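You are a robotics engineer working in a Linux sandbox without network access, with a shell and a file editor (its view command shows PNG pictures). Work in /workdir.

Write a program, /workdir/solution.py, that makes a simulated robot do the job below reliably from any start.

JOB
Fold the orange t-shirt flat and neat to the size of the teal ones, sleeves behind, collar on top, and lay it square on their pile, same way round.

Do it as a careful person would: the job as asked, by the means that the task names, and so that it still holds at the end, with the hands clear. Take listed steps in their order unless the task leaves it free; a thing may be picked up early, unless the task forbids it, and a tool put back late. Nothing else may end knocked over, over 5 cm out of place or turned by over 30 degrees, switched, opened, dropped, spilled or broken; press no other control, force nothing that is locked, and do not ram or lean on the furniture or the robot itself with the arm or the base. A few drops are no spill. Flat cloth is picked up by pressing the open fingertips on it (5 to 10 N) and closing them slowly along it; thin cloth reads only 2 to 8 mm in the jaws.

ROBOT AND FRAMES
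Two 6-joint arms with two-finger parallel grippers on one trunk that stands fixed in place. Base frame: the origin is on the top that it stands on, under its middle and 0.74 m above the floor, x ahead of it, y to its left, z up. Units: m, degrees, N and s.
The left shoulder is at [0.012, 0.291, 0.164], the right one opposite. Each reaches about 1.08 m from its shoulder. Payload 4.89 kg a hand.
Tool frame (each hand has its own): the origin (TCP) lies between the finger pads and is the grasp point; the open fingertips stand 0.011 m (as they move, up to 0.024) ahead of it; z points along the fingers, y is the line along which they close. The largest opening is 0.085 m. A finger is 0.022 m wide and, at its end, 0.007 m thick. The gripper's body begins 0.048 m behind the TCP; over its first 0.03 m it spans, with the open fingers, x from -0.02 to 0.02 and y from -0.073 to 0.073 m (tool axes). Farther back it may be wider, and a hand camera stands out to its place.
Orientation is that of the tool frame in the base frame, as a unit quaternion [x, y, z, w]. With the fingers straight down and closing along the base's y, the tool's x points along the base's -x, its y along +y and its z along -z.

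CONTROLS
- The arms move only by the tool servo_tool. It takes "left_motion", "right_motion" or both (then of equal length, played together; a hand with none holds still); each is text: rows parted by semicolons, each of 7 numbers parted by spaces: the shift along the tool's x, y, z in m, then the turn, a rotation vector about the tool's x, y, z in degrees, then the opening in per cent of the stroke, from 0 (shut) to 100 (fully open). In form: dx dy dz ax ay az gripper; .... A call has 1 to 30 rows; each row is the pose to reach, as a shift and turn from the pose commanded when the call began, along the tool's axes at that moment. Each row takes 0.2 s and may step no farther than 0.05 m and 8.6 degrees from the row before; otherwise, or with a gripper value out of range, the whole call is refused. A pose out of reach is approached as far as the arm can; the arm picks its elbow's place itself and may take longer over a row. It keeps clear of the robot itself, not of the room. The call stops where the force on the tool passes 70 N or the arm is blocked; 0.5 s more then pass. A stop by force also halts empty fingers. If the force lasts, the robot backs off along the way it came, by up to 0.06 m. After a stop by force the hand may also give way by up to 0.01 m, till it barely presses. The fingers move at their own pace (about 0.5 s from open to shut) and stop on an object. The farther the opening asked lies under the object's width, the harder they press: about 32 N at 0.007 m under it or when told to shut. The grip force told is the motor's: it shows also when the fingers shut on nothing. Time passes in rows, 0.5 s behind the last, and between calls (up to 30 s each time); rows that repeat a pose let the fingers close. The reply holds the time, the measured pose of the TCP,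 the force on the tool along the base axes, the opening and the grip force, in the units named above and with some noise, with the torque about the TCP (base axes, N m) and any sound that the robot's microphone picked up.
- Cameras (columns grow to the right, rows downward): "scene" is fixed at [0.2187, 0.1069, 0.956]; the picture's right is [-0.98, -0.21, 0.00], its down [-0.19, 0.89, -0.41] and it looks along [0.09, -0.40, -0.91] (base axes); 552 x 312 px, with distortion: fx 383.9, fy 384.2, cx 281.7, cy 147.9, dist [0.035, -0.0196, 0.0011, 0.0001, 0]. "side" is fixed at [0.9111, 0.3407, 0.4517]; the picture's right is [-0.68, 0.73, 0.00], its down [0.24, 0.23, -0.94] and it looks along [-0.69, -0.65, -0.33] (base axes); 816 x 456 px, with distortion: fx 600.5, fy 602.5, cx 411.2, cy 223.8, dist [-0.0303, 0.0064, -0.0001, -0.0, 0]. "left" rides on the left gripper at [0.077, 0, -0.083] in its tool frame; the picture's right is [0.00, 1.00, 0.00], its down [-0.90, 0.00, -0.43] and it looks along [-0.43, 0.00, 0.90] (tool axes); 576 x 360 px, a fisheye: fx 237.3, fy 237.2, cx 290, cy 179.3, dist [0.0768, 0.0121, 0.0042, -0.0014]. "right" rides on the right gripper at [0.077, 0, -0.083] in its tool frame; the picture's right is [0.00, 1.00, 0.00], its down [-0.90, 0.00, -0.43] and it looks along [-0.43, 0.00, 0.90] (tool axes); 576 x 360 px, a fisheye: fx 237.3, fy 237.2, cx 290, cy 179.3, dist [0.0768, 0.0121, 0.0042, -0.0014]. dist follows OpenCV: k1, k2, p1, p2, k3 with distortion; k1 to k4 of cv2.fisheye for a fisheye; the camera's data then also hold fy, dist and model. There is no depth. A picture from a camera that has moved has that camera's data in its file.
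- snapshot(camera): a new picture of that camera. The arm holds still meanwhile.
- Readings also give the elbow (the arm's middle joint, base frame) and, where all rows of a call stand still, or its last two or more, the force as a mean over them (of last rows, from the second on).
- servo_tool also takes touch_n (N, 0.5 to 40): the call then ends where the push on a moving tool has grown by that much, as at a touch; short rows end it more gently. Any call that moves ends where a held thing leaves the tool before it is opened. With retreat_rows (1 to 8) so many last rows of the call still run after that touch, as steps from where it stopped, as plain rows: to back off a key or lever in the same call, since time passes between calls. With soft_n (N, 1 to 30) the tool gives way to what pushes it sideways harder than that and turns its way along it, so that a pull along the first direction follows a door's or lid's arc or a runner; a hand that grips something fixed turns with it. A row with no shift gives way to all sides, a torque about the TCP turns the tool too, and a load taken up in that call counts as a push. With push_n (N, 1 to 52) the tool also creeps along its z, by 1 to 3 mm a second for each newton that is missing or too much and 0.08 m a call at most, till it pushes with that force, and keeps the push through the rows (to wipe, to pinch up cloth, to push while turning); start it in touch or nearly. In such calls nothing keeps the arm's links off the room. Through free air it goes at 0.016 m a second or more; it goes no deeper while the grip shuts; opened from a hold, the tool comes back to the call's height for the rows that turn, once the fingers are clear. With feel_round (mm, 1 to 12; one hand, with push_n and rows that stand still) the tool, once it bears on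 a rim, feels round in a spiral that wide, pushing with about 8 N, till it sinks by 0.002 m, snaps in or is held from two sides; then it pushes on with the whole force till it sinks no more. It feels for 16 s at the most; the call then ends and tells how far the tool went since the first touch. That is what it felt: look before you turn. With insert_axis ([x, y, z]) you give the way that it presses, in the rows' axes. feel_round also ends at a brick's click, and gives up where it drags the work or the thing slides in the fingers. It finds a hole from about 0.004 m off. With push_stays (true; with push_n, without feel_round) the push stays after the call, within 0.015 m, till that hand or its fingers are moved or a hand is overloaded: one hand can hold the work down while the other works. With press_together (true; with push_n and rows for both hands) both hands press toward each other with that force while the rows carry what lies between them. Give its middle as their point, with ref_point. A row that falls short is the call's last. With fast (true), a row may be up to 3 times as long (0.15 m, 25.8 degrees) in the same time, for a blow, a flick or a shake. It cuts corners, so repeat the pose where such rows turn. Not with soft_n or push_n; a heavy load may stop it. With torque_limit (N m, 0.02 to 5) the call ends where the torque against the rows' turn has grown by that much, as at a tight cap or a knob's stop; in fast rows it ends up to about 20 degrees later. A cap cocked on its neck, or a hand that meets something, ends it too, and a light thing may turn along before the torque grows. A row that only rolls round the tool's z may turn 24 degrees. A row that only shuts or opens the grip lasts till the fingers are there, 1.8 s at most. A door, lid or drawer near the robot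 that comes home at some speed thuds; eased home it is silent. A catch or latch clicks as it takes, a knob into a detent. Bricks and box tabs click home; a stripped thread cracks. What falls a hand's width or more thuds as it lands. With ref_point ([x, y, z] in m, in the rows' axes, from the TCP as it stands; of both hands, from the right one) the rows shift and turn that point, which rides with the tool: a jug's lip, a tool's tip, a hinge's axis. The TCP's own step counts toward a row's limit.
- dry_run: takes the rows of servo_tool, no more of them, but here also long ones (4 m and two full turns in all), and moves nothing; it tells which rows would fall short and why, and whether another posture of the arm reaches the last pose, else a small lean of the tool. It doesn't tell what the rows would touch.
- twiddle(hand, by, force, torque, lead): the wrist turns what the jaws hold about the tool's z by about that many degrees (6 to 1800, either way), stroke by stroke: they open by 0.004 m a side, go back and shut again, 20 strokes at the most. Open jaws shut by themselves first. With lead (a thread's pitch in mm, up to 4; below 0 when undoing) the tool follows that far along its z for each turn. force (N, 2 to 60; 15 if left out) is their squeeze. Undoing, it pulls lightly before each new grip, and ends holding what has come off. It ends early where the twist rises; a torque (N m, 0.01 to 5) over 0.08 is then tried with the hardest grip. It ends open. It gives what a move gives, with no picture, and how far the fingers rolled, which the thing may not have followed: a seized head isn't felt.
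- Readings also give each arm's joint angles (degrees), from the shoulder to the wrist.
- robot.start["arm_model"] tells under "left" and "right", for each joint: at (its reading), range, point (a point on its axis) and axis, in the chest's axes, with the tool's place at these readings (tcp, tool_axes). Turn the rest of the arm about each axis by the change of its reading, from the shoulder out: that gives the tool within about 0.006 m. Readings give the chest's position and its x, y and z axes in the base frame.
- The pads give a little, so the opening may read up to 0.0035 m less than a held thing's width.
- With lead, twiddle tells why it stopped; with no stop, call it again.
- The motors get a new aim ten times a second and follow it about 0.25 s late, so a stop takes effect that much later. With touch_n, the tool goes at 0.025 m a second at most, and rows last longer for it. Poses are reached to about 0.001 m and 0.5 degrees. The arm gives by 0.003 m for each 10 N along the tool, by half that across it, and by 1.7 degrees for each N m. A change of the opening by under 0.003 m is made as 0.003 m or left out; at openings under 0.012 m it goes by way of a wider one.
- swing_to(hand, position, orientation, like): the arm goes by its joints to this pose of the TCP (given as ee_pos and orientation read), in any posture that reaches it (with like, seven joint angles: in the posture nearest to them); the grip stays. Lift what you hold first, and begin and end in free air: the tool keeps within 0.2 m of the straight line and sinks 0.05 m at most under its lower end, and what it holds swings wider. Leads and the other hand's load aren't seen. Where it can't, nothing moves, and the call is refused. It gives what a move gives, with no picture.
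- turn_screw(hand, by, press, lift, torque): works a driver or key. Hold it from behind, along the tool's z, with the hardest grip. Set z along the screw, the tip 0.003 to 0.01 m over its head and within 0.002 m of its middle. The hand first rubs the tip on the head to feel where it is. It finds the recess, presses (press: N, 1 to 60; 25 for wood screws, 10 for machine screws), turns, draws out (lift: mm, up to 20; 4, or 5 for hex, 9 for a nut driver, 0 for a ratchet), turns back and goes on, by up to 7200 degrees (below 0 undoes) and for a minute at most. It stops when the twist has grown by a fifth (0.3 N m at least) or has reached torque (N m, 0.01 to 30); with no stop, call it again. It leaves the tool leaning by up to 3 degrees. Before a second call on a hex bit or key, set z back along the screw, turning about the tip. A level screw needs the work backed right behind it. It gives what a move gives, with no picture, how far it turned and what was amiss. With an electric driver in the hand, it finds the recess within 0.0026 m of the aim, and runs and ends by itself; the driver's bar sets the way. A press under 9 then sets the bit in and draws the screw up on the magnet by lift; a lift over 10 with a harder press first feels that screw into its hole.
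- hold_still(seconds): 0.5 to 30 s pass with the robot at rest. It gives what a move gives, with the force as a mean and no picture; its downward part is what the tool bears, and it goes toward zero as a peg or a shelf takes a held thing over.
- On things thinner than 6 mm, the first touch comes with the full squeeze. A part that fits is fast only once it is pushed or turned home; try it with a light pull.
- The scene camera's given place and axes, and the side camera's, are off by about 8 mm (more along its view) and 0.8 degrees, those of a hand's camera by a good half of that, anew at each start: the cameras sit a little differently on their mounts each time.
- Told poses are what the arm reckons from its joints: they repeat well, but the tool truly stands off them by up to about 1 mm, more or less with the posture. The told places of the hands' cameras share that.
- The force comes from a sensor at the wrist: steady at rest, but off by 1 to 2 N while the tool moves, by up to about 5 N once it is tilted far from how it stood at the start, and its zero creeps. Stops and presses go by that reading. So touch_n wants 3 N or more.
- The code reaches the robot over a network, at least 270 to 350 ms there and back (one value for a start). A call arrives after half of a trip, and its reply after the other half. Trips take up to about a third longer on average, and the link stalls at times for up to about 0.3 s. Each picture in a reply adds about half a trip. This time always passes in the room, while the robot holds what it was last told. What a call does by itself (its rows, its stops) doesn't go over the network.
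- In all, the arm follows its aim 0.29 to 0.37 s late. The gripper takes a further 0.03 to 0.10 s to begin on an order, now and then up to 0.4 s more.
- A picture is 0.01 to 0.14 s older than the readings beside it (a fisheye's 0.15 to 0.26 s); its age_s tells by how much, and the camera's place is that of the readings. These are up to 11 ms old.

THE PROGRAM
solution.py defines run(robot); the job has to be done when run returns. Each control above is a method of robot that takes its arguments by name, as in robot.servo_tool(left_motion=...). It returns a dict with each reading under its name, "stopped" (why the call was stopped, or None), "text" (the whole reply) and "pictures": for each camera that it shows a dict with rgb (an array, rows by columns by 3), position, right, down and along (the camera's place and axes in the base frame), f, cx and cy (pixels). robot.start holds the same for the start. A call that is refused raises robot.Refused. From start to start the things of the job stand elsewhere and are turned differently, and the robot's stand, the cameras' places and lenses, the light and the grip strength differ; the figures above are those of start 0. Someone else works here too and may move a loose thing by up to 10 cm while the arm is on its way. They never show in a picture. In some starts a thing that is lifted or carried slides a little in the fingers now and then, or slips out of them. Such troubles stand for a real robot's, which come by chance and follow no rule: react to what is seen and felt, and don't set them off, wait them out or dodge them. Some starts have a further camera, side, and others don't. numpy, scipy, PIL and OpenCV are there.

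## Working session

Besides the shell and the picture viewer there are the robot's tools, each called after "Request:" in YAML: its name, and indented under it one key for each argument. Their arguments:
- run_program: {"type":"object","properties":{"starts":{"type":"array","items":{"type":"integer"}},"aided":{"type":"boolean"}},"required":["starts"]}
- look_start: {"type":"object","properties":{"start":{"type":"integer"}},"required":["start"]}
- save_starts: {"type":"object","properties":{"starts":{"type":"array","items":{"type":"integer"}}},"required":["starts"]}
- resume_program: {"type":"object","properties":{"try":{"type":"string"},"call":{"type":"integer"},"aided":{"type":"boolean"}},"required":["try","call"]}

Start 0 reads:
t: 0.0
left_ee_pos: [0.5528, 0.0942, 0.3236]
left_orientation: [-0.001, 1.0, 0.0, 0.0]
left_ft_force: [0.0, 0.0, 0.0]
left_ft_torque: [0.0, 0.0, 0.0]
left_grip_width: 0.0852
left_grasp_force: 0.1
left_joint angles: [20.4, 11.4, 0.0, 80.9, 92.2, 90.0, 20.4]
left_elbow: [0.136, 0.3838, 0.5809]
right_ee_pos: [0.556, -0.3952, 0.3423]
right_orientation: [-0.001, 1.0, -0.001, 0.0]
right_ft_force: [0.0, 0.0, 0.0]
right_ft_torque: [0.0, 0.0, 0.0]
right_grip_width: 0.0852
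right_grasp_force: 0.0
right_joint angles: [-12.8, -1.9, 0.0, 92.6, 90.7, 90.1, -12.8]
right_elbow: [0.0482, -0.41, 0.5888]
chest position: [0.0001, 0.0002, 0.1641]
chest axes: [[1.0, 0.0004, 0.0], [-0.0004, 1.0, 0.0], [0.0, 0.0, 1.0]]
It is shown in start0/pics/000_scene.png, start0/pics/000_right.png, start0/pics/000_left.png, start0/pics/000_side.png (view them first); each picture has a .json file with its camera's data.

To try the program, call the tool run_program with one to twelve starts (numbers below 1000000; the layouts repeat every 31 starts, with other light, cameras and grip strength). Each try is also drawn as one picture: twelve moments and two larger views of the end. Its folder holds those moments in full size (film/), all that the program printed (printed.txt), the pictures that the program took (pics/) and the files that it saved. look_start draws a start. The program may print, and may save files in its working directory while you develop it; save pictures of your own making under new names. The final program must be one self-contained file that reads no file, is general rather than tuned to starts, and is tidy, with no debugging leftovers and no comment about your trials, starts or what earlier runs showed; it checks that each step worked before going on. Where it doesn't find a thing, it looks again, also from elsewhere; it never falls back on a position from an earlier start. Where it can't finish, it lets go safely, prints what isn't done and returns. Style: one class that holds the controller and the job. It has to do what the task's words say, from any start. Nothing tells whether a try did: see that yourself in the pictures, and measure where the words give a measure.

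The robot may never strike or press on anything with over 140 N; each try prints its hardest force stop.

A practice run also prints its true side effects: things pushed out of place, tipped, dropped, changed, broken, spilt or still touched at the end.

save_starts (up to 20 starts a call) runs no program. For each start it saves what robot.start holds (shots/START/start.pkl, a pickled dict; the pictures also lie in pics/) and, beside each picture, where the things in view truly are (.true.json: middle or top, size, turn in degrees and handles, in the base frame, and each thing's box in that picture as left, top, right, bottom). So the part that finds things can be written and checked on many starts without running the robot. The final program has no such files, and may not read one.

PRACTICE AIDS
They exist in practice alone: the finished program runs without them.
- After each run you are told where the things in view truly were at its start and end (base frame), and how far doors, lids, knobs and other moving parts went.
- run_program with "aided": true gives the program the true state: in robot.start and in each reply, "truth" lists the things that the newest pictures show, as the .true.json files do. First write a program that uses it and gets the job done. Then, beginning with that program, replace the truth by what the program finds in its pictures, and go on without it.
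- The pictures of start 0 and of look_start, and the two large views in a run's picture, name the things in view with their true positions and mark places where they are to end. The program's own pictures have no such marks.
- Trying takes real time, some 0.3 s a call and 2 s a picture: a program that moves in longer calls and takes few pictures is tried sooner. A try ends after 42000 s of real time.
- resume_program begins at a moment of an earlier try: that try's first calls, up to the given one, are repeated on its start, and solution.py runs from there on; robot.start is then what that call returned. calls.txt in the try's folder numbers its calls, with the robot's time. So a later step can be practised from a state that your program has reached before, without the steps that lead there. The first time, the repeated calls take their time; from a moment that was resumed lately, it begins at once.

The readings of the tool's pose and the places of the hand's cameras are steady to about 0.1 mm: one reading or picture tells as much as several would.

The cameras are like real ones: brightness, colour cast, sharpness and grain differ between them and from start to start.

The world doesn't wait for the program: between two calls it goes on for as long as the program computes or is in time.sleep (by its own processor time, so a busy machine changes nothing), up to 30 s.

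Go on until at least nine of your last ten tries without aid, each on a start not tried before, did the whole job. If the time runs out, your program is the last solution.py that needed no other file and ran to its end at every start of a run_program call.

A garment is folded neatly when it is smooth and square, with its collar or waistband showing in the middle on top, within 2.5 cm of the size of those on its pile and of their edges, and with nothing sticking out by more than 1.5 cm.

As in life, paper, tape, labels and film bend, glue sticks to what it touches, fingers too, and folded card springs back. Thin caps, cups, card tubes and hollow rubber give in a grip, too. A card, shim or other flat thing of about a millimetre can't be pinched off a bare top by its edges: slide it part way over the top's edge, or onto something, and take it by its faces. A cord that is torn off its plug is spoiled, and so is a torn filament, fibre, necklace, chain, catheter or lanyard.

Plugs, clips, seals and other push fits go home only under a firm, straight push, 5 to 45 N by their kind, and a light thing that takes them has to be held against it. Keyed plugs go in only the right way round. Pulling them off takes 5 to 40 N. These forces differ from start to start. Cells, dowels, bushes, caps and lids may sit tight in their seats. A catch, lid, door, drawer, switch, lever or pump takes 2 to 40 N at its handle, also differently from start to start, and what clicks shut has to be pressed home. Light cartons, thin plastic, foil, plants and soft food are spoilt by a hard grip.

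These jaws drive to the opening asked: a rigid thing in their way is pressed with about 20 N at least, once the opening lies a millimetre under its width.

```bash
cd /workdir; ls -laR . | head -50; nproc; free -g; python3 -c "import cv2, scipy, numpy; print(cv2.__version__, scipy.__version__, numpy.__version__)"
```

```text
.:
total 16
drwxr-xr-x  4 agent agent 4096 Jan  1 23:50 .
drwxr-xr-x 22 root  root  4096 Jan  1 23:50 ..
drwxr-xr-x  2 agent agent 4096 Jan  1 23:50 pics
drwxr-xr-x  3 agent agent 4096 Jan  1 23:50 start0

./pics:
total 8
drwxr-xr-x 2 agent agent 4096 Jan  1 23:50 .
drwxr-xr-x 4 agent agent 4096 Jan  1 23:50 ..

./start0:
total 12
drwxr-xr-x 3 agent agent 4096 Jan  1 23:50 .
drwxr-xr-x 4 agent agent 4096 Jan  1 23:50 ..
drwxr-xr-x 2 agent agent 4096 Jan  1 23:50 pics

./start0/pics:
total 1208
drwxr-xr-x 2 agent agent   4096 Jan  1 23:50 .
drwxr-xr-x 3 agent agent   4096 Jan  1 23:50 ..
-rw-r--r-- 1 agent agent    271 Jan  1  1970 000_left.json
-rw-r--r-- 1 agent agent 286505 Jan  1  1970 000_left.png
-rw-r--r-- 1 agent agent    273 Jan  1  1970 000_right.json
-rw-r--r-- 1 agent agent 300673 Jan  1  1970 000_right.png
-rw-r--r-- 1 agent agent    274 Jan  1  1970 000_scene.json
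-rw-r--r-- 1 agent agent 224601 Jan  1  1970 000_scene.png
-rw-r--r-- 1 agent agent    273 Jan  1  1970 000_side.json
-rw-r--r-- 1 agent agent 394910 Jan  1  1970 000_side.png
2
               total        used        free      shared  buff/cache   available
Mem:               3           0           3           0           0           3
Swap:              0           0           0
4.12.0 1.16.1 2.3.5
```

View /workdir/start0/pics/000_scene.png

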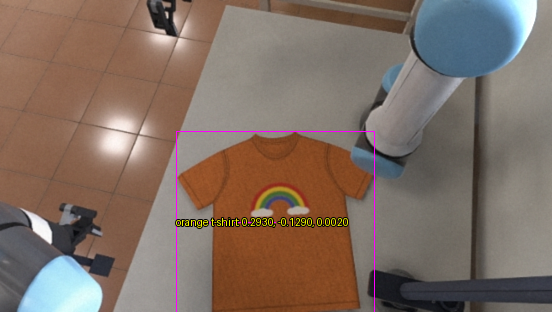

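View /workdir/start0/pics/000_side.png

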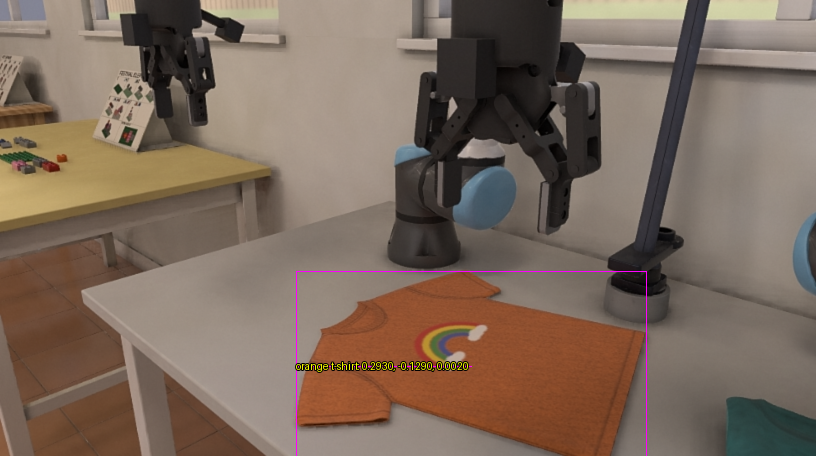

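View /workdir/start0/pics/000_left.png

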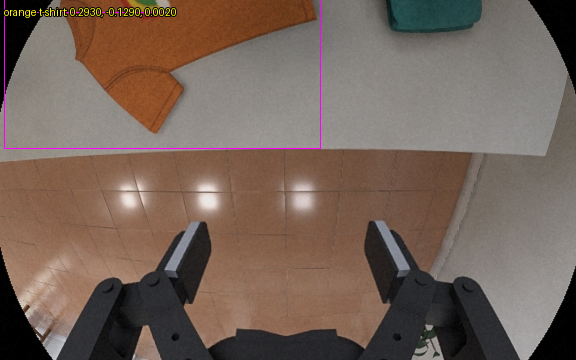

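View /workdir/start0/pics/000_right.png

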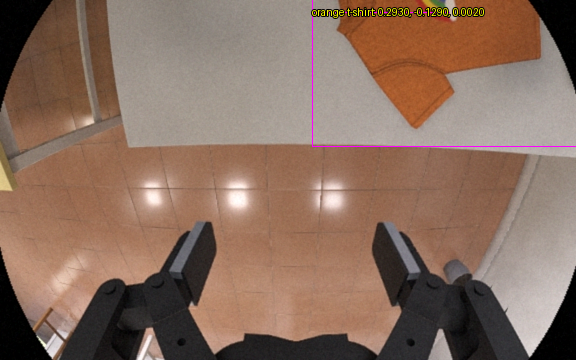

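Request:
save_starts:
  starts: [0,1,2,3,4,5,6,7,8,9,10,11,12,13,14,15,16,17,18,19]

```text
shots/0: start.pkl, pics/000_scene.true.json, pics/000_right.true.json, pics/000_left.true.json, pics/000_side.true.json
shots/1: start.pkl, pics/000_scene.true.json, pics/000_right.true.json, pics/000_left.true.json, pics/000_side.true.json
shots/2: start.pkl, pics/000_scene.true.json, pics/000_right.true.json, pics/000_left.true.json, pics/000_side.true.json
shots/3: start.pkl, pics/000_scene.true.json, pics/000_right.true.json, pics/000_left.true.json, pics/000_side.true.json
shots/4: start.pkl, pics/000_scene.true.json, pics/000_right.true.json, pics/000_left.true.json, pics/000_side.true.json
shots/5: start.pkl, pics/000_scene.true.json, pics/000_right.true.json, pics/000_left.true.json, pics/000_side.true.json
shots/6: start.pkl, pics/000_scene.true.json, pics/000_right.true.json, pics/000_left.true.json, pics/000_side.true.json
shots/7: start.pkl, pics/000_scene.true.json, pics/000_right.true.json, pics/000_left.true.json, pics/000_side.true.json
shots/8: start.pkl, pics/000_scene.true.json, pics/000_right.true.json, pics/000_left.true.json, pics/000_side.true.json
shots/9: start.pkl, pics/000_scene.true.json, pics/000_right.true.json, pics/000_left.true.json, pics/000_side.true.json
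shots/10: start.pkl, pics/000_scene.true.json, pics/000_right.true.json, pics/000_left.true.json, pics/000_side.true.json
shots/11: start.pkl, pics/000_scene.true.json, pics/000_right.true.json, pics/000_left.true.json, pics/000_side.true.json
shots/12: start.pkl, pics/000_scene.true.json, pics/000_right.true.json, pics/000_left.true.json, pics/000_side.true.json
shots/13: start.pkl, pics/000_scene.true.json, pics/000_right.true.json, pics/000_left.true.json, pics/000_side.true.json
shots/14: start.pkl, pics/000_scene.true.json, pics/000_right.true.json, pics/000_left.true.json, pics/000_side.true.json
shots/15: start.pkl, pics/000_scene.true.json, pics/000_right.true.json, pics/000_left.true.json, pics/000_side.true.json
shots/16: start.pkl, pics/000_scene.true.json, pics/000_right.true.json, pics/000_left.true.json, pics/000_side.true.json
shots/17: start.pkl, pics/000_scene.true.json, pics/000_right.true.json, pics/000_left.true.json, pics/000_side.true.json
shots/18: start.pkl, pics/000_scene.true.json, pics/000_right.true.json, pics/000_left.true.json, pics/000_side.true.json
shots/19: start.pkl, pics/000_scene.true.json, pics/000_right.true.json, pics/000_left.true.json, pics/000_side.true.json
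```

```bash
cd /workdir; cat start0/pics/*.json; ls -R shots | head -40
```

```text
{"position": [0.4762, 0.0934, 0.4063], "right": [-0.0013, 1.0, 0.0002], "down": [0.9027, 0.0011, 0.4302], "along": [0.4302, 0.0008, -0.9027], "f": 237.3, "cx": 290.0, "cy": 179.3, "fy": 237.2, "dist": [0.0768, 0.0121, 0.0042, -0.0014], "model": "fisheye", "age_s": 0.208}{"position": [0.4783, -0.3951, 0.4246], "right": [-0.0009, 1.0, -0.001], "down": [0.9028, 0.0014, 0.4302], "along": [0.4302, -0.0006, -0.9028], "f": 237.3, "cx": 290.0, "cy": 179.3, "fy": 237.2, "dist": [0.0768, 0.0121, 0.0042, -0.0014], "model": "fisheye", "age_s": 0.167}{"position": [0.2187, 0.1069, 0.956], "right": [-0.9773, -0.2118, 0.0], "down": [-0.1933, 0.892, -0.4085], "along": [0.0865, -0.3993, -0.9127], "f": 383.9, "cx": 281.7, "cy": 147.9, "fy": 384.2, "dist": [0.035, -0.0196, 0.0011, 0.0001, 0], "model": "radial", "age_s": 0.098}{"position": [0.9111, 0.3407, 0.4517], "right": [-0.6835, 0.73, 0.0], "down": [0.2406, 0.2253, -0.9441], "along": [-0.6892, -0.6453, -0.3297], "f": 600.5, "cx": 411.2, "cy": 223.8, "fy": 602.5, "dist": [-0.0303, 0.0064, -0.0001, -0.0, 0], "model": "radial", "age_s": 0.093}shots:
0
1
10
11
12
13
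14
15
16
17
18
19
2
3
4
5
6
7
8
9

shots/0:
pics
start.pkl

shots/0/pics:
000_left.json
000_left.png
000_left.true.json
000_right.json
000_right.png
000_right.true.json
000_scene.json
000_scene.png
000_scene.true.json
000_side.json
000_side.png
000_side.true.json
```

```bash
cd /workdir; for f in shots/0/pics/*.true.json; do echo $f; cat $f; echo; done; python3 -c "
import pickle,numpy as np
s=pickle.load(open('shots/0/start.pkl','rb'))
for k,v in s.items():
    if k=='pictures':
        for c,p in v.items(): print(c,{a:(b if a!='rgb' else b.shape) for a,b in p.items()})
    else: print(k,':',v)
"
for i in $(seq 0 19); do echo $i $(cat shots/$i/pics/000_scene.true.json); done
```

```text
shots/0/pics/000_left.true.json
{"time_s": 0.0, "things": [{"name": "orange t-shirt", "centre": [0.293, -0.129, 0.002], "corners": [[0.068, 0.047, 0.002], [0.083, -0.309, 0.003], [0.567, -0.168, 0.003], [0.388, 0.14, 0.002]], "top_z": 0.008, "own_corners": [[0.388, 0.14, 0.002], [0.068, 0.047, 0.002], [0.083, -0.309, 0.003], [0.567, -0.168, 0.003]], "lies_open": 1.0, "neck": [0.349, -0.324, 0.002], "box": [4, -123, 320, 148]}]}
shots/0/pics/000_right.true.json
{"time_s": 0.0, "things": [{"name": "orange t-shirt", "centre": [0.293, -0.129, 0.002], "corners": [[0.068, 0.047, 0.002], [0.083, -0.309, 0.003], [0.567, -0.168, 0.003], [0.388, 0.14, 0.002]], "top_z": 0.008, "own_corners": [[0.388, 0.14, 0.002], [0.068, 0.047, 0.002], [0.083, -0.309, 0.003], [0.567, -0.168, 0.003]], "lies_open": 1.0, "neck": [0.349, -0.324, 0.002], "box": [312, -123, 586, 146]}]}
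shots/0/pics/000_scene.true.json
{"time_s": 0.0, "things": [{"name": "orange t-shirt", "centre": [0.293, -0.129, 0.002], "corners": [[0.068, 0.047, 0.002], [0.083, -0.309, 0.003], [0.567, -0.168, 0.003], [0.388, 0.14, 0.002]], "top_z": 0.008, "own_corners": [[0.388, 0.14, 0.002], [0.068, 0.047, 0.002], [0.083, -0.309, 0.003], [0.567, -0.168, 0.003]], "lies_open": 1.0, "neck": [0.349, -0.324, 0.002], "box": [176, 131, 374, 313]}]}
shots/0/pics/000_side.true.json
{"time_s": 0.0, "things": [{"name": "orange t-shirt", "centre": [0.293, -0.129, 0.002], "corners": [[0.068, 0.047, 0.002], [0.083, -0.309, 0.003], [0.567, -0.168, 0.003], [0.388, 0.14, 0.002]], "top_z": 0.008, "own_corners": [[0.388, 0.14, 0.002], [0.068, 0.047, 0.002], [0.083, -0.309, 0.003], [0.567, -0.168, 0.003]], "lies_open": 1.0, "neck": [0.349, -0.324, 0.002], "box": [296, 271, 646, 461]}]}
stopped : None
text : t: 0.0
left_ee_pos: [0.5528, 0.0942, 0.3236]
left_orientation: [-0.001, 1.0, 0.0, 0.0]
left_ft_force: [0.0, 0.0, 0.0]
left_ft_torque: [0.0, 0.0, 0.0]
left_grip_width: 0.0852
left_grasp_force: 0.1
left_joint angles: [20.4, 11.4, 0.0, 80.9, 92.2, 90.0, 20.4]
left_elbow: [0.136, 0.3838, 0.5809]
right_ee_pos: [0.556, -0.3952, 0.3423]
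right_orientation: [-0.001, 1.0, -0.001, 0.0]
right_ft_force: [0.0, 0.0, 0.0]
right_ft_torque: [0.0, 0.0, 0.0]
right_grip_width: 0.0852
right_grasp_force: 0.0
right_joint angles: [-12.8, -1.9, 0.0, 92.6, 90.7, 90.1, -12.8]
right_elbow: [0.0482, -0.41, 0.5888]
chest position: [0.0001, 0.0002, 0.1641]
chest axes: [[1.0, 0.0004, 0.0], [-0.0004, 1.0, 0.0], [0.0, 0.0, 1.0]]
t : 0.0
left_ee_pos : [0.5528, 0.0942, 0.3236]
left_orientation : [-0.001, 1.0, 0.0, 0.0]
left_ft_force : [0.0, 0.0, 0.0]
left_ft_torque : [0.0, 0.0, 0.0]
left_grip_width : 0.0852
left_grasp_force : 0.1
left_joint angles : [20.4, 11.4, 0.0, 80.9, 92.2, 90.0, 20.4]
left_elbow : [0.136, 0.3838, 0.5809]
right_ee_pos : [0.556, -0.3952, 0.3423]
right_orientation : [-0.001, 1.0, -0.001, 0.0]
right_ft_force : [0.0, 0.0, 0.0]
right_ft_torque : [0.0, 0.0, 0.0]
right_grip_width : 0.0852
right_grasp_force : 0.0
right_joint angles : [-12.8, -1.9, 0.0, 92.6, 90.7, 90.1, -12.8]
right_elbow : [0.0482, -0.41, 0.5888]
chest position : [0.0001, 0.0002, 0.1641]
chest axes : [[1.0, 0.0004, 0.0], [-0.0004, 1.0, 0.0], [0.0, 0.0, 1.0]]
scene {'position': array([0.2187, 0.1069, 0.956 ]), 'right': array([-0.9773, -0.2118,  0.    ]), 'down': array([-0.1933,  0.892 , -0.4085]), 'along': array([ 0.0865, -0.3993, -0.9127]), 'f': 383.9, 'cx': 281.7, 'cy': 147.9, 'fy': 384.2, 'dist': array([ 0.035 , -0.0196,  0.0011,  0.0001,  0.    ]), 'model': 'radial', 'age_s': 0.098, 'rgb': (312, 552, 3)}
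right {'position': array([ 0.4783, -0.3951,  0.4246]), 'right': array([-9.e-04,  1.e+00, -1.e-03]), 'down': array([0.9028, 0.0014, 0.4302]), 'along': array([ 4.302e-01, -6.000e-04, -9.028e-01]), 'f': 237.3, 'cx': 290.0, 'cy': 179.3, 'fy': 237.2, 'dist': array([ 0.0768,  0.0121,  0.0042, -0.0014]), 'model': 'fisheye', 'age_s': 0.167, 'rgb': (360, 576, 3)}
left {'position': array([0.4762, 0.0934, 0.4063]), 'right': array([-1.3e-03,  1.0e+00,  2.0e-04]), 'down': array([0.9027, 0.0011, 0.4302]), 'along': array([ 4.302e-01,  8.000e-04, -9.027e-01]), 'f': 237.3, 'cx': 290.0, 'cy': 179.3, 'fy': 237.2, 'dist': array([ 0.0768,  0.0121,  0.0042, -0.0014]), 'model': 'fisheye', 'age_s': 0.208, 'rgb': (360, 576, 3)}
side {'position': array([0.9111, 0.3407, 0.4517]), 'right': array([-0.6835,  0.73  ,  0.    ]), 'down': array([ 0.2406,  0.2253, -0.9441]), 'along': array([-0.6892, -0.6453, -0.3297]), 'f': 600.5, 'cx': 411.2, 'cy': 223.8, 'fy': 602.5, 'dist': array([-0.0303,  0.0064, -0.0001, -0.    ,  0.    ]), 'model': 'radial', 'age_s': 0.093, 'rgb': (456, 816, 3)}
arm_model : {'left': {'at': [20.37, 11.37, 0.0, 80.85, 92.23, 89.99, 20.42], 'range': [[-170.0, 170.0], [-95.0, 112.0], [0.0, 0.0], [2.0, 164.0], [-66.0, 273.0], [-170.0, 170.0], [-175.0, 175.0]], 'point': [[0.06, 0.42, 0.0], [0.012, 0.2906, 0.0], [0.012, 0.2906, 0.0], [0.1361, 0.3843, 0.4167], [0.5033, 0.2479, 0.4015], [0.4591, 0.1289, 0.4015], [0.5528, 0.094, 0.3015]], 'axis': [[0.0, 0.0, -1.0], [0.3481, 0.9375, 0.0], [0.0, 0.0, 0.0], [0.3481, 0.9375, 0.0], [-0.3481, -0.9375, 0.0], [0.9375, -0.3481, 0.0001], [0.0, 0.0003, 1.0]], 'slides': [False, False, False, False, False, False, False], 'tcp': [0.5528, 0.094, 0.1595], 'tool_axes': [[-1.0, -0.0009, 0.0], [-0.0009, 1.0, -0.0003], [0.0, -0.0003, -1.0]]}, 'right': {'at': [-12.79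, -1.89, 0.0, 92.57, 90.71, 90.08, -12.83], 'range': [[-170.0, 170.0], [-95.0, 112.0], [0.0, 0.0], [2.0, 164.0], [-66.0, 273.0], [-170.0, 170.0], [-175.0, 175.0]], 'point': [[0.06, -0.42, 0.0], [0.0905, -0.2854, 0.0], [0.0905, -0.2854, 0.0], [0.0479, -0.4101, 0.4248], [0.4301, -0.4968, 0.4202], [0.4582, -0.373, 0.4202], [0.5558, -0.3953, 0.3202]], 'axis': [[0.0, 0.0, 1.0], [0.2214, 0.9752, 0.0], [0.0, 0.0, 0.0], [0.2214, 0.9752, 0.0], [-0.2214, -0.9752, 0.0], [-0.9752, 0.2214, -0.0006], [0.0003, -0.0015, -1.0]], 'slides': [False, False, False, False, False, False, False], 'tcp': [0.5558, -0.3955, 0.1782], 'tool_axes': [[-1.0, -0.0007, -0.0003], [-0.0007, 1.0, -0.0015], [0.0003, -0.0015, -1.0]]}}
0 {"time_s": 0.0, "things": [{"name": "orange t-shirt", "centre": [0.293, -0.129, 0.002], "corners": [[0.068, 0.047, 0.002], [0.083, -0.309, 0.003], [0.567, -0.168, 0.003], [0.388, 0.14, 0.002]], "top_z": 0.008, "own_corners": [[0.388, 0.14, 0.002], [0.068, 0.047, 0.002], [0.083, -0.309, 0.003], [0.567, -0.168, 0.003]], "lies_open": 1.0, "neck": [0.349, -0.324, 0.002], "box": [176, 131, 374, 313]}]}
1 {"time_s": 0.0, "things": [{"name": "orange t-shirt", "centre": [0.23, -0.081, 0.002], "corners": [[-0.041, -0.142, 0.003], [0.453, -0.244, 0.003], [0.44, 0.112, 0.002], [0.114, 0.179, 0.002]], "top_z": 0.009, "own_corners": [[0.44, 0.112, 0.002], [0.114, 0.179, 0.002], [-0.041, -0.142, 0.003], [0.453, -0.244, 0.003]], "lies_open": 1.0, "neck": [0.189, -0.28, 0.002], "box": [226, 113, 369, 263]}, {"name": "folded teal t-shirt", "centre": [0.366, 0.353, 0.031], "size": [0.189, 0.229, 0.021], "yaw": 64.0, "tilt": 0, "foot_top_z": [0.021, 0.042], "box": [160, 81, 231, 150]}, {"name": "folded teal t-shirt", "centre": [0.373, 0.355, 0.01], "size": [0.189, 0.229, 0.021], "yaw": 61.0, "tilt":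 0, "foot_top_z": [-0.002, 0.022], "box": [200, 82, 232, 135]}]}
2 {"time_s": 0.0, "things": [{"name": "orange t-shirt", "centre": [0.271, 0.061, 0.002], "corners": [[0.529, 0.164, 0.003], [0.025, 0.186, 0.002], [0.094, -0.162, 0.002], [0.427, -0.178, 0.002]], "top_z": 0.008, "own_corners": [[0.094, -0.162, 0.002], [0.427, -0.178, 0.002], [0.529, 0.164, 0.003], [0.025, 0.186, 0.002]], "lies_open": 1.0, "neck": [0.281, 0.264, 0.002], "box": [180, 116, 391, 313]}, {"name": "folded teal t-shirt", "centre": [0.275, -0.342, 0.031], "size": [0.189, 0.229, 0.021], "yaw": -61.0, "tilt": 0, "foot_top_z": [0.021, 0.042], "box": [272, 26, 366, 104]}]}
3 {"time_s": 0.0, "things": [{"name": "orange t-shirt", "centre": [0.264, -0.083, 0.002], "corners": [[-0.001, -0.164, 0.003], [0.499, -0.23, 0.003], [0.46, 0.125, 0.002], [0.129, 0.168, 0.002]], "top_z": 0.008, "own_corners": [[0.46, 0.125, 0.002], [0.129, 0.168, 0.002], [-0.001, -0.164, 0.003], [0.499, -0.23, 0.003]], "lies_open": 1.0, "neck": [0.238, -0.284, 0.002], "box": [228, 82, 368, 221]}, {"name": "folded teal t-shirt", "centre": [0.386, 0.345, 0.031], "size": [0.189, 0.229, 0.021], "yaw": 83.0, "tilt": 0, "foot_top_z": [0.021, 0.042], "box": [162, 173, 231, 246]}, {"name": "folded teal t-shirt", "centre": [0.389, 0.36, 0.01], "size": [0.189, 0.229, 0.021], "yaw": 80.0, "tilt": 0, "foot_top_z": [-0.002, 0.022]}]}
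4 {"time_s": 0.0, "things": [{"name": "orange t-shirt", "centre": [0.307, 0.047, 0.002], "corners": [[0.48, -0.18, 0.002], [0.556, 0.169, 0.003], [0.051, 0.155, 0.003], [0.147, -0.189, 0.002]], "top_z": 0.008, "own_corners": [[0.147, -0.189, 0.002], [0.48, -0.18, 0.002], [0.556, 0.169, 0.003], [0.051, 0.155, 0.003]], "lies_open": 1.0, "neck": [0.301, 0.25, 0.002], "box": [171, 117, 343, 283]}, {"name": "folded teal t-shirt", "centre": [0.309, -0.362, 0.031], "size": [0.189, 0.229, 0.021], "yaw": -110.0, "tilt": 0, "foot_top_z": [0.021, 0.042], "box": [295, 262, 379, 314]}]}
5 {"time_s": 0.0, "things": [{"name": "orange t-shirt", "centre": [0.322, 0.004, 0.002], "corners": [[0.065, -0.1, 0.002], [0.568, -0.118, 0.002], [0.497, 0.229, 0.002], [0.164, 0.242, 0.002]], "top_z": 0.009, "own_corners": [[0.497, 0.229, 0.002], [0.164, 0.242, 0.002], [0.065, -0.1, 0.002], [0.568, -0.118, 0.002]], "lies_open": 1.0, "neck": [0.314, -0.199, 0.002], "box": [202, 83, 361, 248]}, {"name": "folded teal t-shirt", "centre": [0.303, 0.432, 0.031], "size": [0.189, 0.229, 0.021], "yaw": 77.0, "tilt": 0, "foot_top_z": [0.021, 0.042], "box": [106, 169, 173, 249]}, {"name": "folded teal t-shirt", "centre": [0.307, 0.442, 0.01], "size": [0.189, 0.229, 0.021], "yaw": 74.0, "tilt": 0, "foot_top_z": [-0.002, 0.022], "box": [118, 168, 175, 200]}]}
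6 {"time_s": 0.0, "things": [{"name": "orange t-shirt", "centre": [0.23, 0.081, 0.002], "corners": [[0.409, -0.14, 0.002], [0.475, 0.21, 0.003], [-0.029, 0.181, 0.003], [0.077, -0.16, 0.002]], "top_z": 0.008, "own_corners": [[0.077, -0.16, 0.002], [0.409, -0.14, 0.002], [0.475, 0.21, 0.003], [-0.029, 0.181, 0.003]], "lies_open": 1.0, "neck": [0.218, 0.284, 0.002], "box": [149, 138, 390, 313]}, {"name": "folded teal t-shirt", "centre": [0.282, -0.329, 0.031], "size": [0.189, 0.229, 0.021], "yaw": -75.0, "tilt": 0, "foot_top_z": [0.021, 0.042], "box": [293, 52, 392, 135]}, {"name": "folded teal t-shirt", "centre": [0.284, -0.331, 0.01], "size": [0.189, 0.229, 0.021], "yaw": -78.0, "tilt": 0, "foot_top_z": [-0.002, 0.022], "box": [316, 77, 393, 137]}]}
7 {"time_s": 0.0, "things": [{"name": "orange t-shirt", "centre": [0.27, -0.126, 0.002], "corners": [[-0.006, -0.152, 0.003], [0.471, -0.316, 0.003], [0.503, 0.039, 0.002], [0.188, 0.147, 0.002]], "top_z": 0.009, "own_corners": [[0.503, 0.039, 0.002], [0.188, 0.147, 0.002], [-0.006, -0.152, 0.003], [0.471, -0.316, 0.003]], "lies_open": 1.0, "neck": [0.204, -0.318, 0.002], "box": [147, 128, 349, 314]}, {"name": "folded teal t-shirt", "centre": [0.424, 0.332, 0.031], "size": [0.189, 0.229, 0.021], "yaw": 106.0, "tilt": 0, "foot_top_z": [0.021, 0.042], "box": [66, 97, 137, 174]}, {"name": "folded teal t-shirt", "centre": [0.422, 0.335, 0.01], "size": [0.189, 0.229, 0.021], "yaw": 104.0, "tilt": 0, "foot_top_z": [-0.002, 0.022], "box": [72, 102, 138, 175]}]}
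8 {"time_s": 0.0, "things": [{"name": "orange t-shirt", "centre": [0.272, -0.075, 0.002], "corners": [[0.111, 0.161, 0.002], [0.017, -0.183, 0.003], [0.521, -0.196, 0.003], [0.444, 0.152, 0.002]], "top_z": 0.009, "own_corners": [[0.444, 0.152, 0.002], [0.111, 0.161, 0.002], [0.017, -0.183, 0.003], [0.521, -0.196, 0.003]], "lies_open": 1.0, "neck": [0.267, -0.278, 0.002], "box": [148, 122, 314, 304]}, {"name": "folded teal t-shirt", "centre": [0.283, 0.284, 0.031], "size": [0.189, 0.229, 0.021], "yaw": 88.0, "tilt": 0, "foot_top_z": [0.021, 0.042], "box": [74, 150, 152, 228]}, {"name": "folded teal t-shirt", "centre": [0.285, 0.295, 0.01], "size": [0.189, 0.229, 0.021], "yaw": 86.0, "tilt": 0, "foot_top_z": [-0.002, 0.022], "box": [134, 156, 153, 223]}]}
9 {"time_s": 0.0, "things": [{"name": "orange t-shirt", "centre": [0.284, -0.086, 0.002], "corners": [[0.091, 0.124, 0.002], [0.047, -0.229, 0.003], [0.548, -0.171, 0.003], [0.422, 0.163, 0.002]], "top_z": 0.009, "own_corners": [[0.422, 0.163, 0.002], [0.091, 0.124, 0.002], [0.047, -0.229, 0.003], [0.548, -0.171, 0.003]], "lies_open": 1.0, "neck": [0.307, -0.288, 0.002], "box": [219, 124, 362, 271]}, {"name": "folded teal t-shirt", "centre": [0.329, 0.274, 0.031], "size": [0.189, 0.229, 0.021], "yaw": 114.0, "tilt": 0, "foot_top_z": [0.021, 0.042], "box": [162, 192, 236, 268]}, {"name": "folded teal t-shirt", "centre": [0.327, 0.283, 0.01], "size": [0.189, 0.229, 0.021], "yaw": 111.0, "tilt": 0, "foot_top_z": [-0.002, 0.022], "box": [162, 194, 232, 268]}]}
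10 {"time_s": 0.0, "things": [{"name": "orange t-shirt", "centre": [0.247, -0.108, 0.002], "corners": [[-0.014, -0.199, 0.003], [0.488, -0.245, 0.003], [0.435, 0.107, 0.002], [0.103, 0.138, 0.002]], "top_z": 0.008, "own_corners": [[0.435, 0.107, 0.002], [0.103, 0.138, 0.002], [-0.014, -0.199, 0.003], [0.488, -0.245, 0.003]], "lies_open": 1.0, "neck": [0.229, -0.31, 0.002], "box": [173, 106, 357, 302]}, {"name": "folded teal t-shirt", "centre": [0.372, 0.305, 0.031], "size": [0.189, 0.229, 0.021], "yaw": 112.0, "tilt": 0, "foot_top_z": [0.021, 0.042], "box": [83, 92, 162, 180]}, {"name": "folded teal t-shirt", "centre": [0.37, 0.312, 0.01], "size": [0.189, 0.229, 0.021], "yaw": 109.0, "tilt": 0, "foot_top_z": [-0.002, 0.022], "box": [92, 97, 160, 180]}]}
11 {"time_s": 0.0, "things": [{"name": "orange t-shirt", "centre": [0.233, -0.059, 0.002], "corners": [[0.073, 0.177, 0.002], [-0.022, -0.167, 0.003], [0.482, -0.18, 0.003], [0.405, 0.168, 0.002]], "top_z": 0.009, "own_corners": [[0.405, 0.168, 0.002], [0.073, 0.177, 0.002], [-0.022, -0.167, 0.003], [0.482, -0.18, 0.003]], "lies_open": 1.0, "neck": [0.228, -0.262, 0.002], "box": [205, 115, 356, 282]}, {"name": "folded teal t-shirt", "centre": [0.346, 0.378, 0.031], "size": [0.189, 0.229, 0.021], "yaw": 79.0, "tilt": 0, "foot_top_z": [0.021, 0.042], "box": [126, 118, 179, 191]}, {"name": "folded teal t-shirt", "centre": [0.349, 0.39, 0.01], "size": [0.189, 0.229, 0.021], "yaw": 76.0, "tilt": 0, "foot_top_z": [-0.002, 0.022], "box": [139, 118, 180, 191]}]}
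12 {"time_s": 0.0, "things": [{"name": "orange t-shirt", "centre": [0.233, -0.099, 0.002], "corners": [[-0.034, -0.173, 0.003], [0.465, -0.251, 0.003], [0.433, 0.104, 0.002], [0.104, 0.155, 0.002]], "top_z": 0.008, "own_corners": [[0.433, 0.104, 0.002], [0.104, 0.155, 0.002], [-0.034, -0.173, 0.003], [0.465, -0.251, 0.003]], "lies_open": 1.0, "neck": [0.202, -0.299, 0.002], "box": [116, 115, 343, 314]}, {"name": "folded teal t-shirt", "centre": [0.356, 0.303, 0.031], "size": [0.189, 0.229, 0.021], "yaw": 80.0, "tilt": 0, "foot_top_z": [0.021, 0.042], "box": [40, 74, 146, 170]}, {"name": "folded teal t-shirt", "centre": [0.36, 0.316, 0.01], "size": [0.189, 0.229, 0.021], "yaw": 77.0, "tilt": 0, "foot_top_z": [-0.002, 0.022], "box": [97, 75, 148, 169]}]}
13 {"time_s": 0.0, "things": [{"name": "orange t-shirt", "centre": [0.248, -0.065, 0.002], "corners": [[0.055, 0.145, 0.002], [0.011, -0.208, 0.003], [0.512, -0.15, 0.003], [0.386, 0.184, 0.002]], "top_z": 0.009, "own_corners": [[0.386, 0.184, 0.002], [0.055, 0.145, 0.002], [0.011, -0.208, 0.003], [0.512, -0.15, 0.003]], "lies_open": 1.0, "neck": [0.271, -0.267, 0.002], "box": [213, 133, 380, 312]}, {"name": "folded teal t-shirt", "centre": [0.407, 0.34, 0.031], "size": [0.189, 0.229, 0.021], "yaw": 76.0, "tilt": 0, "foot_top_z": [0.021, 0.042], "box": [185, 61, 265, 138]}, {"name": "folded teal t-shirt", "centre": [0.411, 0.349, 0.01], "size": [0.189, 0.229, 0.021], "yaw": 73.0, "tilt": 0, "foot_top_z": [-0.002, 0.022], "box": [235, 62, 266, 115]}]}
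14 {"time_s": 0.0, "things": [{"name": "orange t-shirt", "centre": [0.319, -0.108, 0.002], "corners": [[0.06, -0.208, 0.003], [0.564, -0.237, 0.003], [0.499, 0.113, 0.002], [0.166, 0.133, 0.002]], "top_z": 0.008, "own_corners": [[0.499, 0.113, 0.002], [0.166, 0.133, 0.002], [0.06, -0.208, 0.003], [0.564, -0.237, 0.003]], "lies_open": 1.0, "neck": [0.307, -0.311, 0.002], "box": [229, 124, 365, 262]}]}
15 {"time_s": 0.0, "things": [{"name": "orange t-shirt", "centre": [0.317, -0.014, 0.002], "corners": [[0.052, -0.094, 0.003], [0.552, -0.161, 0.003], [0.513, 0.193, 0.002], [0.183, 0.237, 0.002]], "top_z": 0.008, "own_corners": [[0.513, 0.193, 0.002], [0.183, 0.237, 0.002], [0.052, -0.094, 0.003], [0.552, -0.161, 0.003]], "lies_open": 1.0, "neck": [0.29, -0.215, 0.002], "box": [222, 113, 339, 245]}, {"name": "folded teal t-shirt", "centre": [0.305, 0.378, 0.031], "size": [0.189, 0.229, 0.021], "yaw": 108.0, "tilt": 0, "foot_top_z": [0.021, 0.042], "box": [148, 160, 211, 228]}, {"name": "folded teal t-shirt", "centre": [0.303, 0.383, 0.01], "size": [0.189, 0.229, 0.021], "yaw": 106.0, "tilt": 0, "foot_top_z": [-0.002, 0.022]}]}
16 {"time_s": 0.0, "things": [{"name": "orange t-shirt", "centre": [0.237, -0.069, 0.002], "corners": [[-0.027, -0.154, 0.003], [0.475, -0.212, 0.003], [0.429, 0.142, 0.002], [0.099, 0.18, 0.002]], "top_z": 0.009, "own_corners": [[0.429, 0.142, 0.002], [0.099, 0.18, 0.002], [-0.027, -0.154, 0.003], [0.475, -0.212, 0.003]], "lies_open": 1.0, "neck": [0.214, -0.271, 0.002], "box": [213, 101, 380, 271]}, {"name": "folded teal t-shirt", "centre": [0.348, 0.378, 0.031], "size": [0.189, 0.229, 0.021], "yaw": 116.0, "tilt": 0, "foot_top_z": [0.021, 0.042], "box": [176, 43, 238, 113]}, {"name": "folded teal t-shirt", "centre": [0.346, 0.389, 0.01], "size": [0.189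, 0.229, 0.021], "yaw": 114.0, "tilt": 0, "foot_top_z": [-0.002, 0.022]}]}
17 {"time_s": 0.0, "things": [{"name": "orange t-shirt", "centre": [0.236, -0.086, 0.002], "corners": [[-0.032, -0.157, 0.003], [0.465, -0.241, 0.003], [0.439, 0.114, 0.002], [0.111, 0.17, 0.002]], "top_z": 0.01, "own_corners": [[0.439, 0.114, 0.002], [0.111, 0.17, 0.002], [-0.032, -0.157, 0.003], [0.465, -0.241, 0.003]], "lies_open": 1.0, "neck": [0.202, -0.286, 0.002], "box": [173, 116, 328, 282]}, {"name": "folded teal t-shirt", "centre": [0.307, 0.355, 0.031], "size": [0.189, 0.229, 0.021], "yaw": 69.0, "tilt": 0, "foot_top_z": [0.021, 0.042], "box": [105, 86, 183, 162]}, {"name": "folded teal t-shirt", "centre": [0.312, 0.359, 0.01], "size": [0.189, 0.229, 0.021], "yaw": 67.0, "tilt": 0, "foot_top_z": [-0.002, 0.022], "box": [151, 87, 185, 153]}]}
18 {"time_s": 0.0, "things": [{"name": "orange t-shirt", "centre": [0.296, 0.041, 0.002], "corners": [[0.122, 0.267, 0.002], [0.048, -0.082, 0.003], [0.552, -0.066, 0.003], [0.455, 0.278, 0.002]], "top_z": 0.009, "own_corners": [[0.455, 0.278, 0.002], [0.122, 0.267, 0.002], [0.048, -0.082, 0.003], [0.552, -0.066, 0.003]], "lies_open": 1.0, "neck": [0.303, -0.162, 0.002], "box": [230, 107, 432, 302]}, {"name": "folded teal t-shirt", "centre": [0.396, 0.45, 0.031], "size": [0.189, 0.229, 0.021], "yaw": 109.0, "tilt": 0, "foot_top_z": [0.021, 0.042], "box": [111, 150, 212, 253]}, {"name": "folded teal t-shirt", "centre": [0.394, 0.456, 0.01], "size": [0.189, 0.229, 0.021], "yaw": 107.0, "tilt": 0, "foot_top_z": [-0.002, 0.022], "box": [117, 202, 208, 254]}]}
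19 {"time_s": 0.0, "things": [{"name": "orange t-shirt", "centre": [0.234, -0.113, 0.002], "corners": [[-0.025, -0.212, 0.003], [0.478, -0.243, 0.003], [0.414, 0.108, 0.002], [0.082, 0.128, 0.002]], "top_z": 0.008, "own_corners": [[0.414, 0.108, 0.002], [0.082, 0.128, 0.002], [-0.025, -0.212, 0.003], [0.478, -0.243, 0.003]], "lies_open": 1.0, "neck": [0.221, -0.316, 0.002], "box": [211, 105, 330, 230]}]}
```

```bash
cd /workdir; mkdir -p dev; cat > dev/m.py <<'E'
import cv2,numpy as np,sys
for cam in ['scene','left','side']:
    ims=[]
    for i in range(20):
        im=cv2.imread(f'shots/{i}/pics/000_{cam}.png')
        print(cam,i,im.shape)
        im=cv2.resize(im,(480,272)); cv2.putText(im,str(i),(5,25),0,0.9,(255,255,0),2); ims.append(im)
    cv2.imwrite(f'dev/m_{cam}.png',np.vstack([np.hstack(ims[r*4:r*4+4]) for r in range(5)]))
E
python3 dev/m.py | awk '{print $1,$3,$4}' | sort | uniq -c
```

```text
     20 left (360, 576,
     20 scene (312, 552,
     20 side (456, 816,
```

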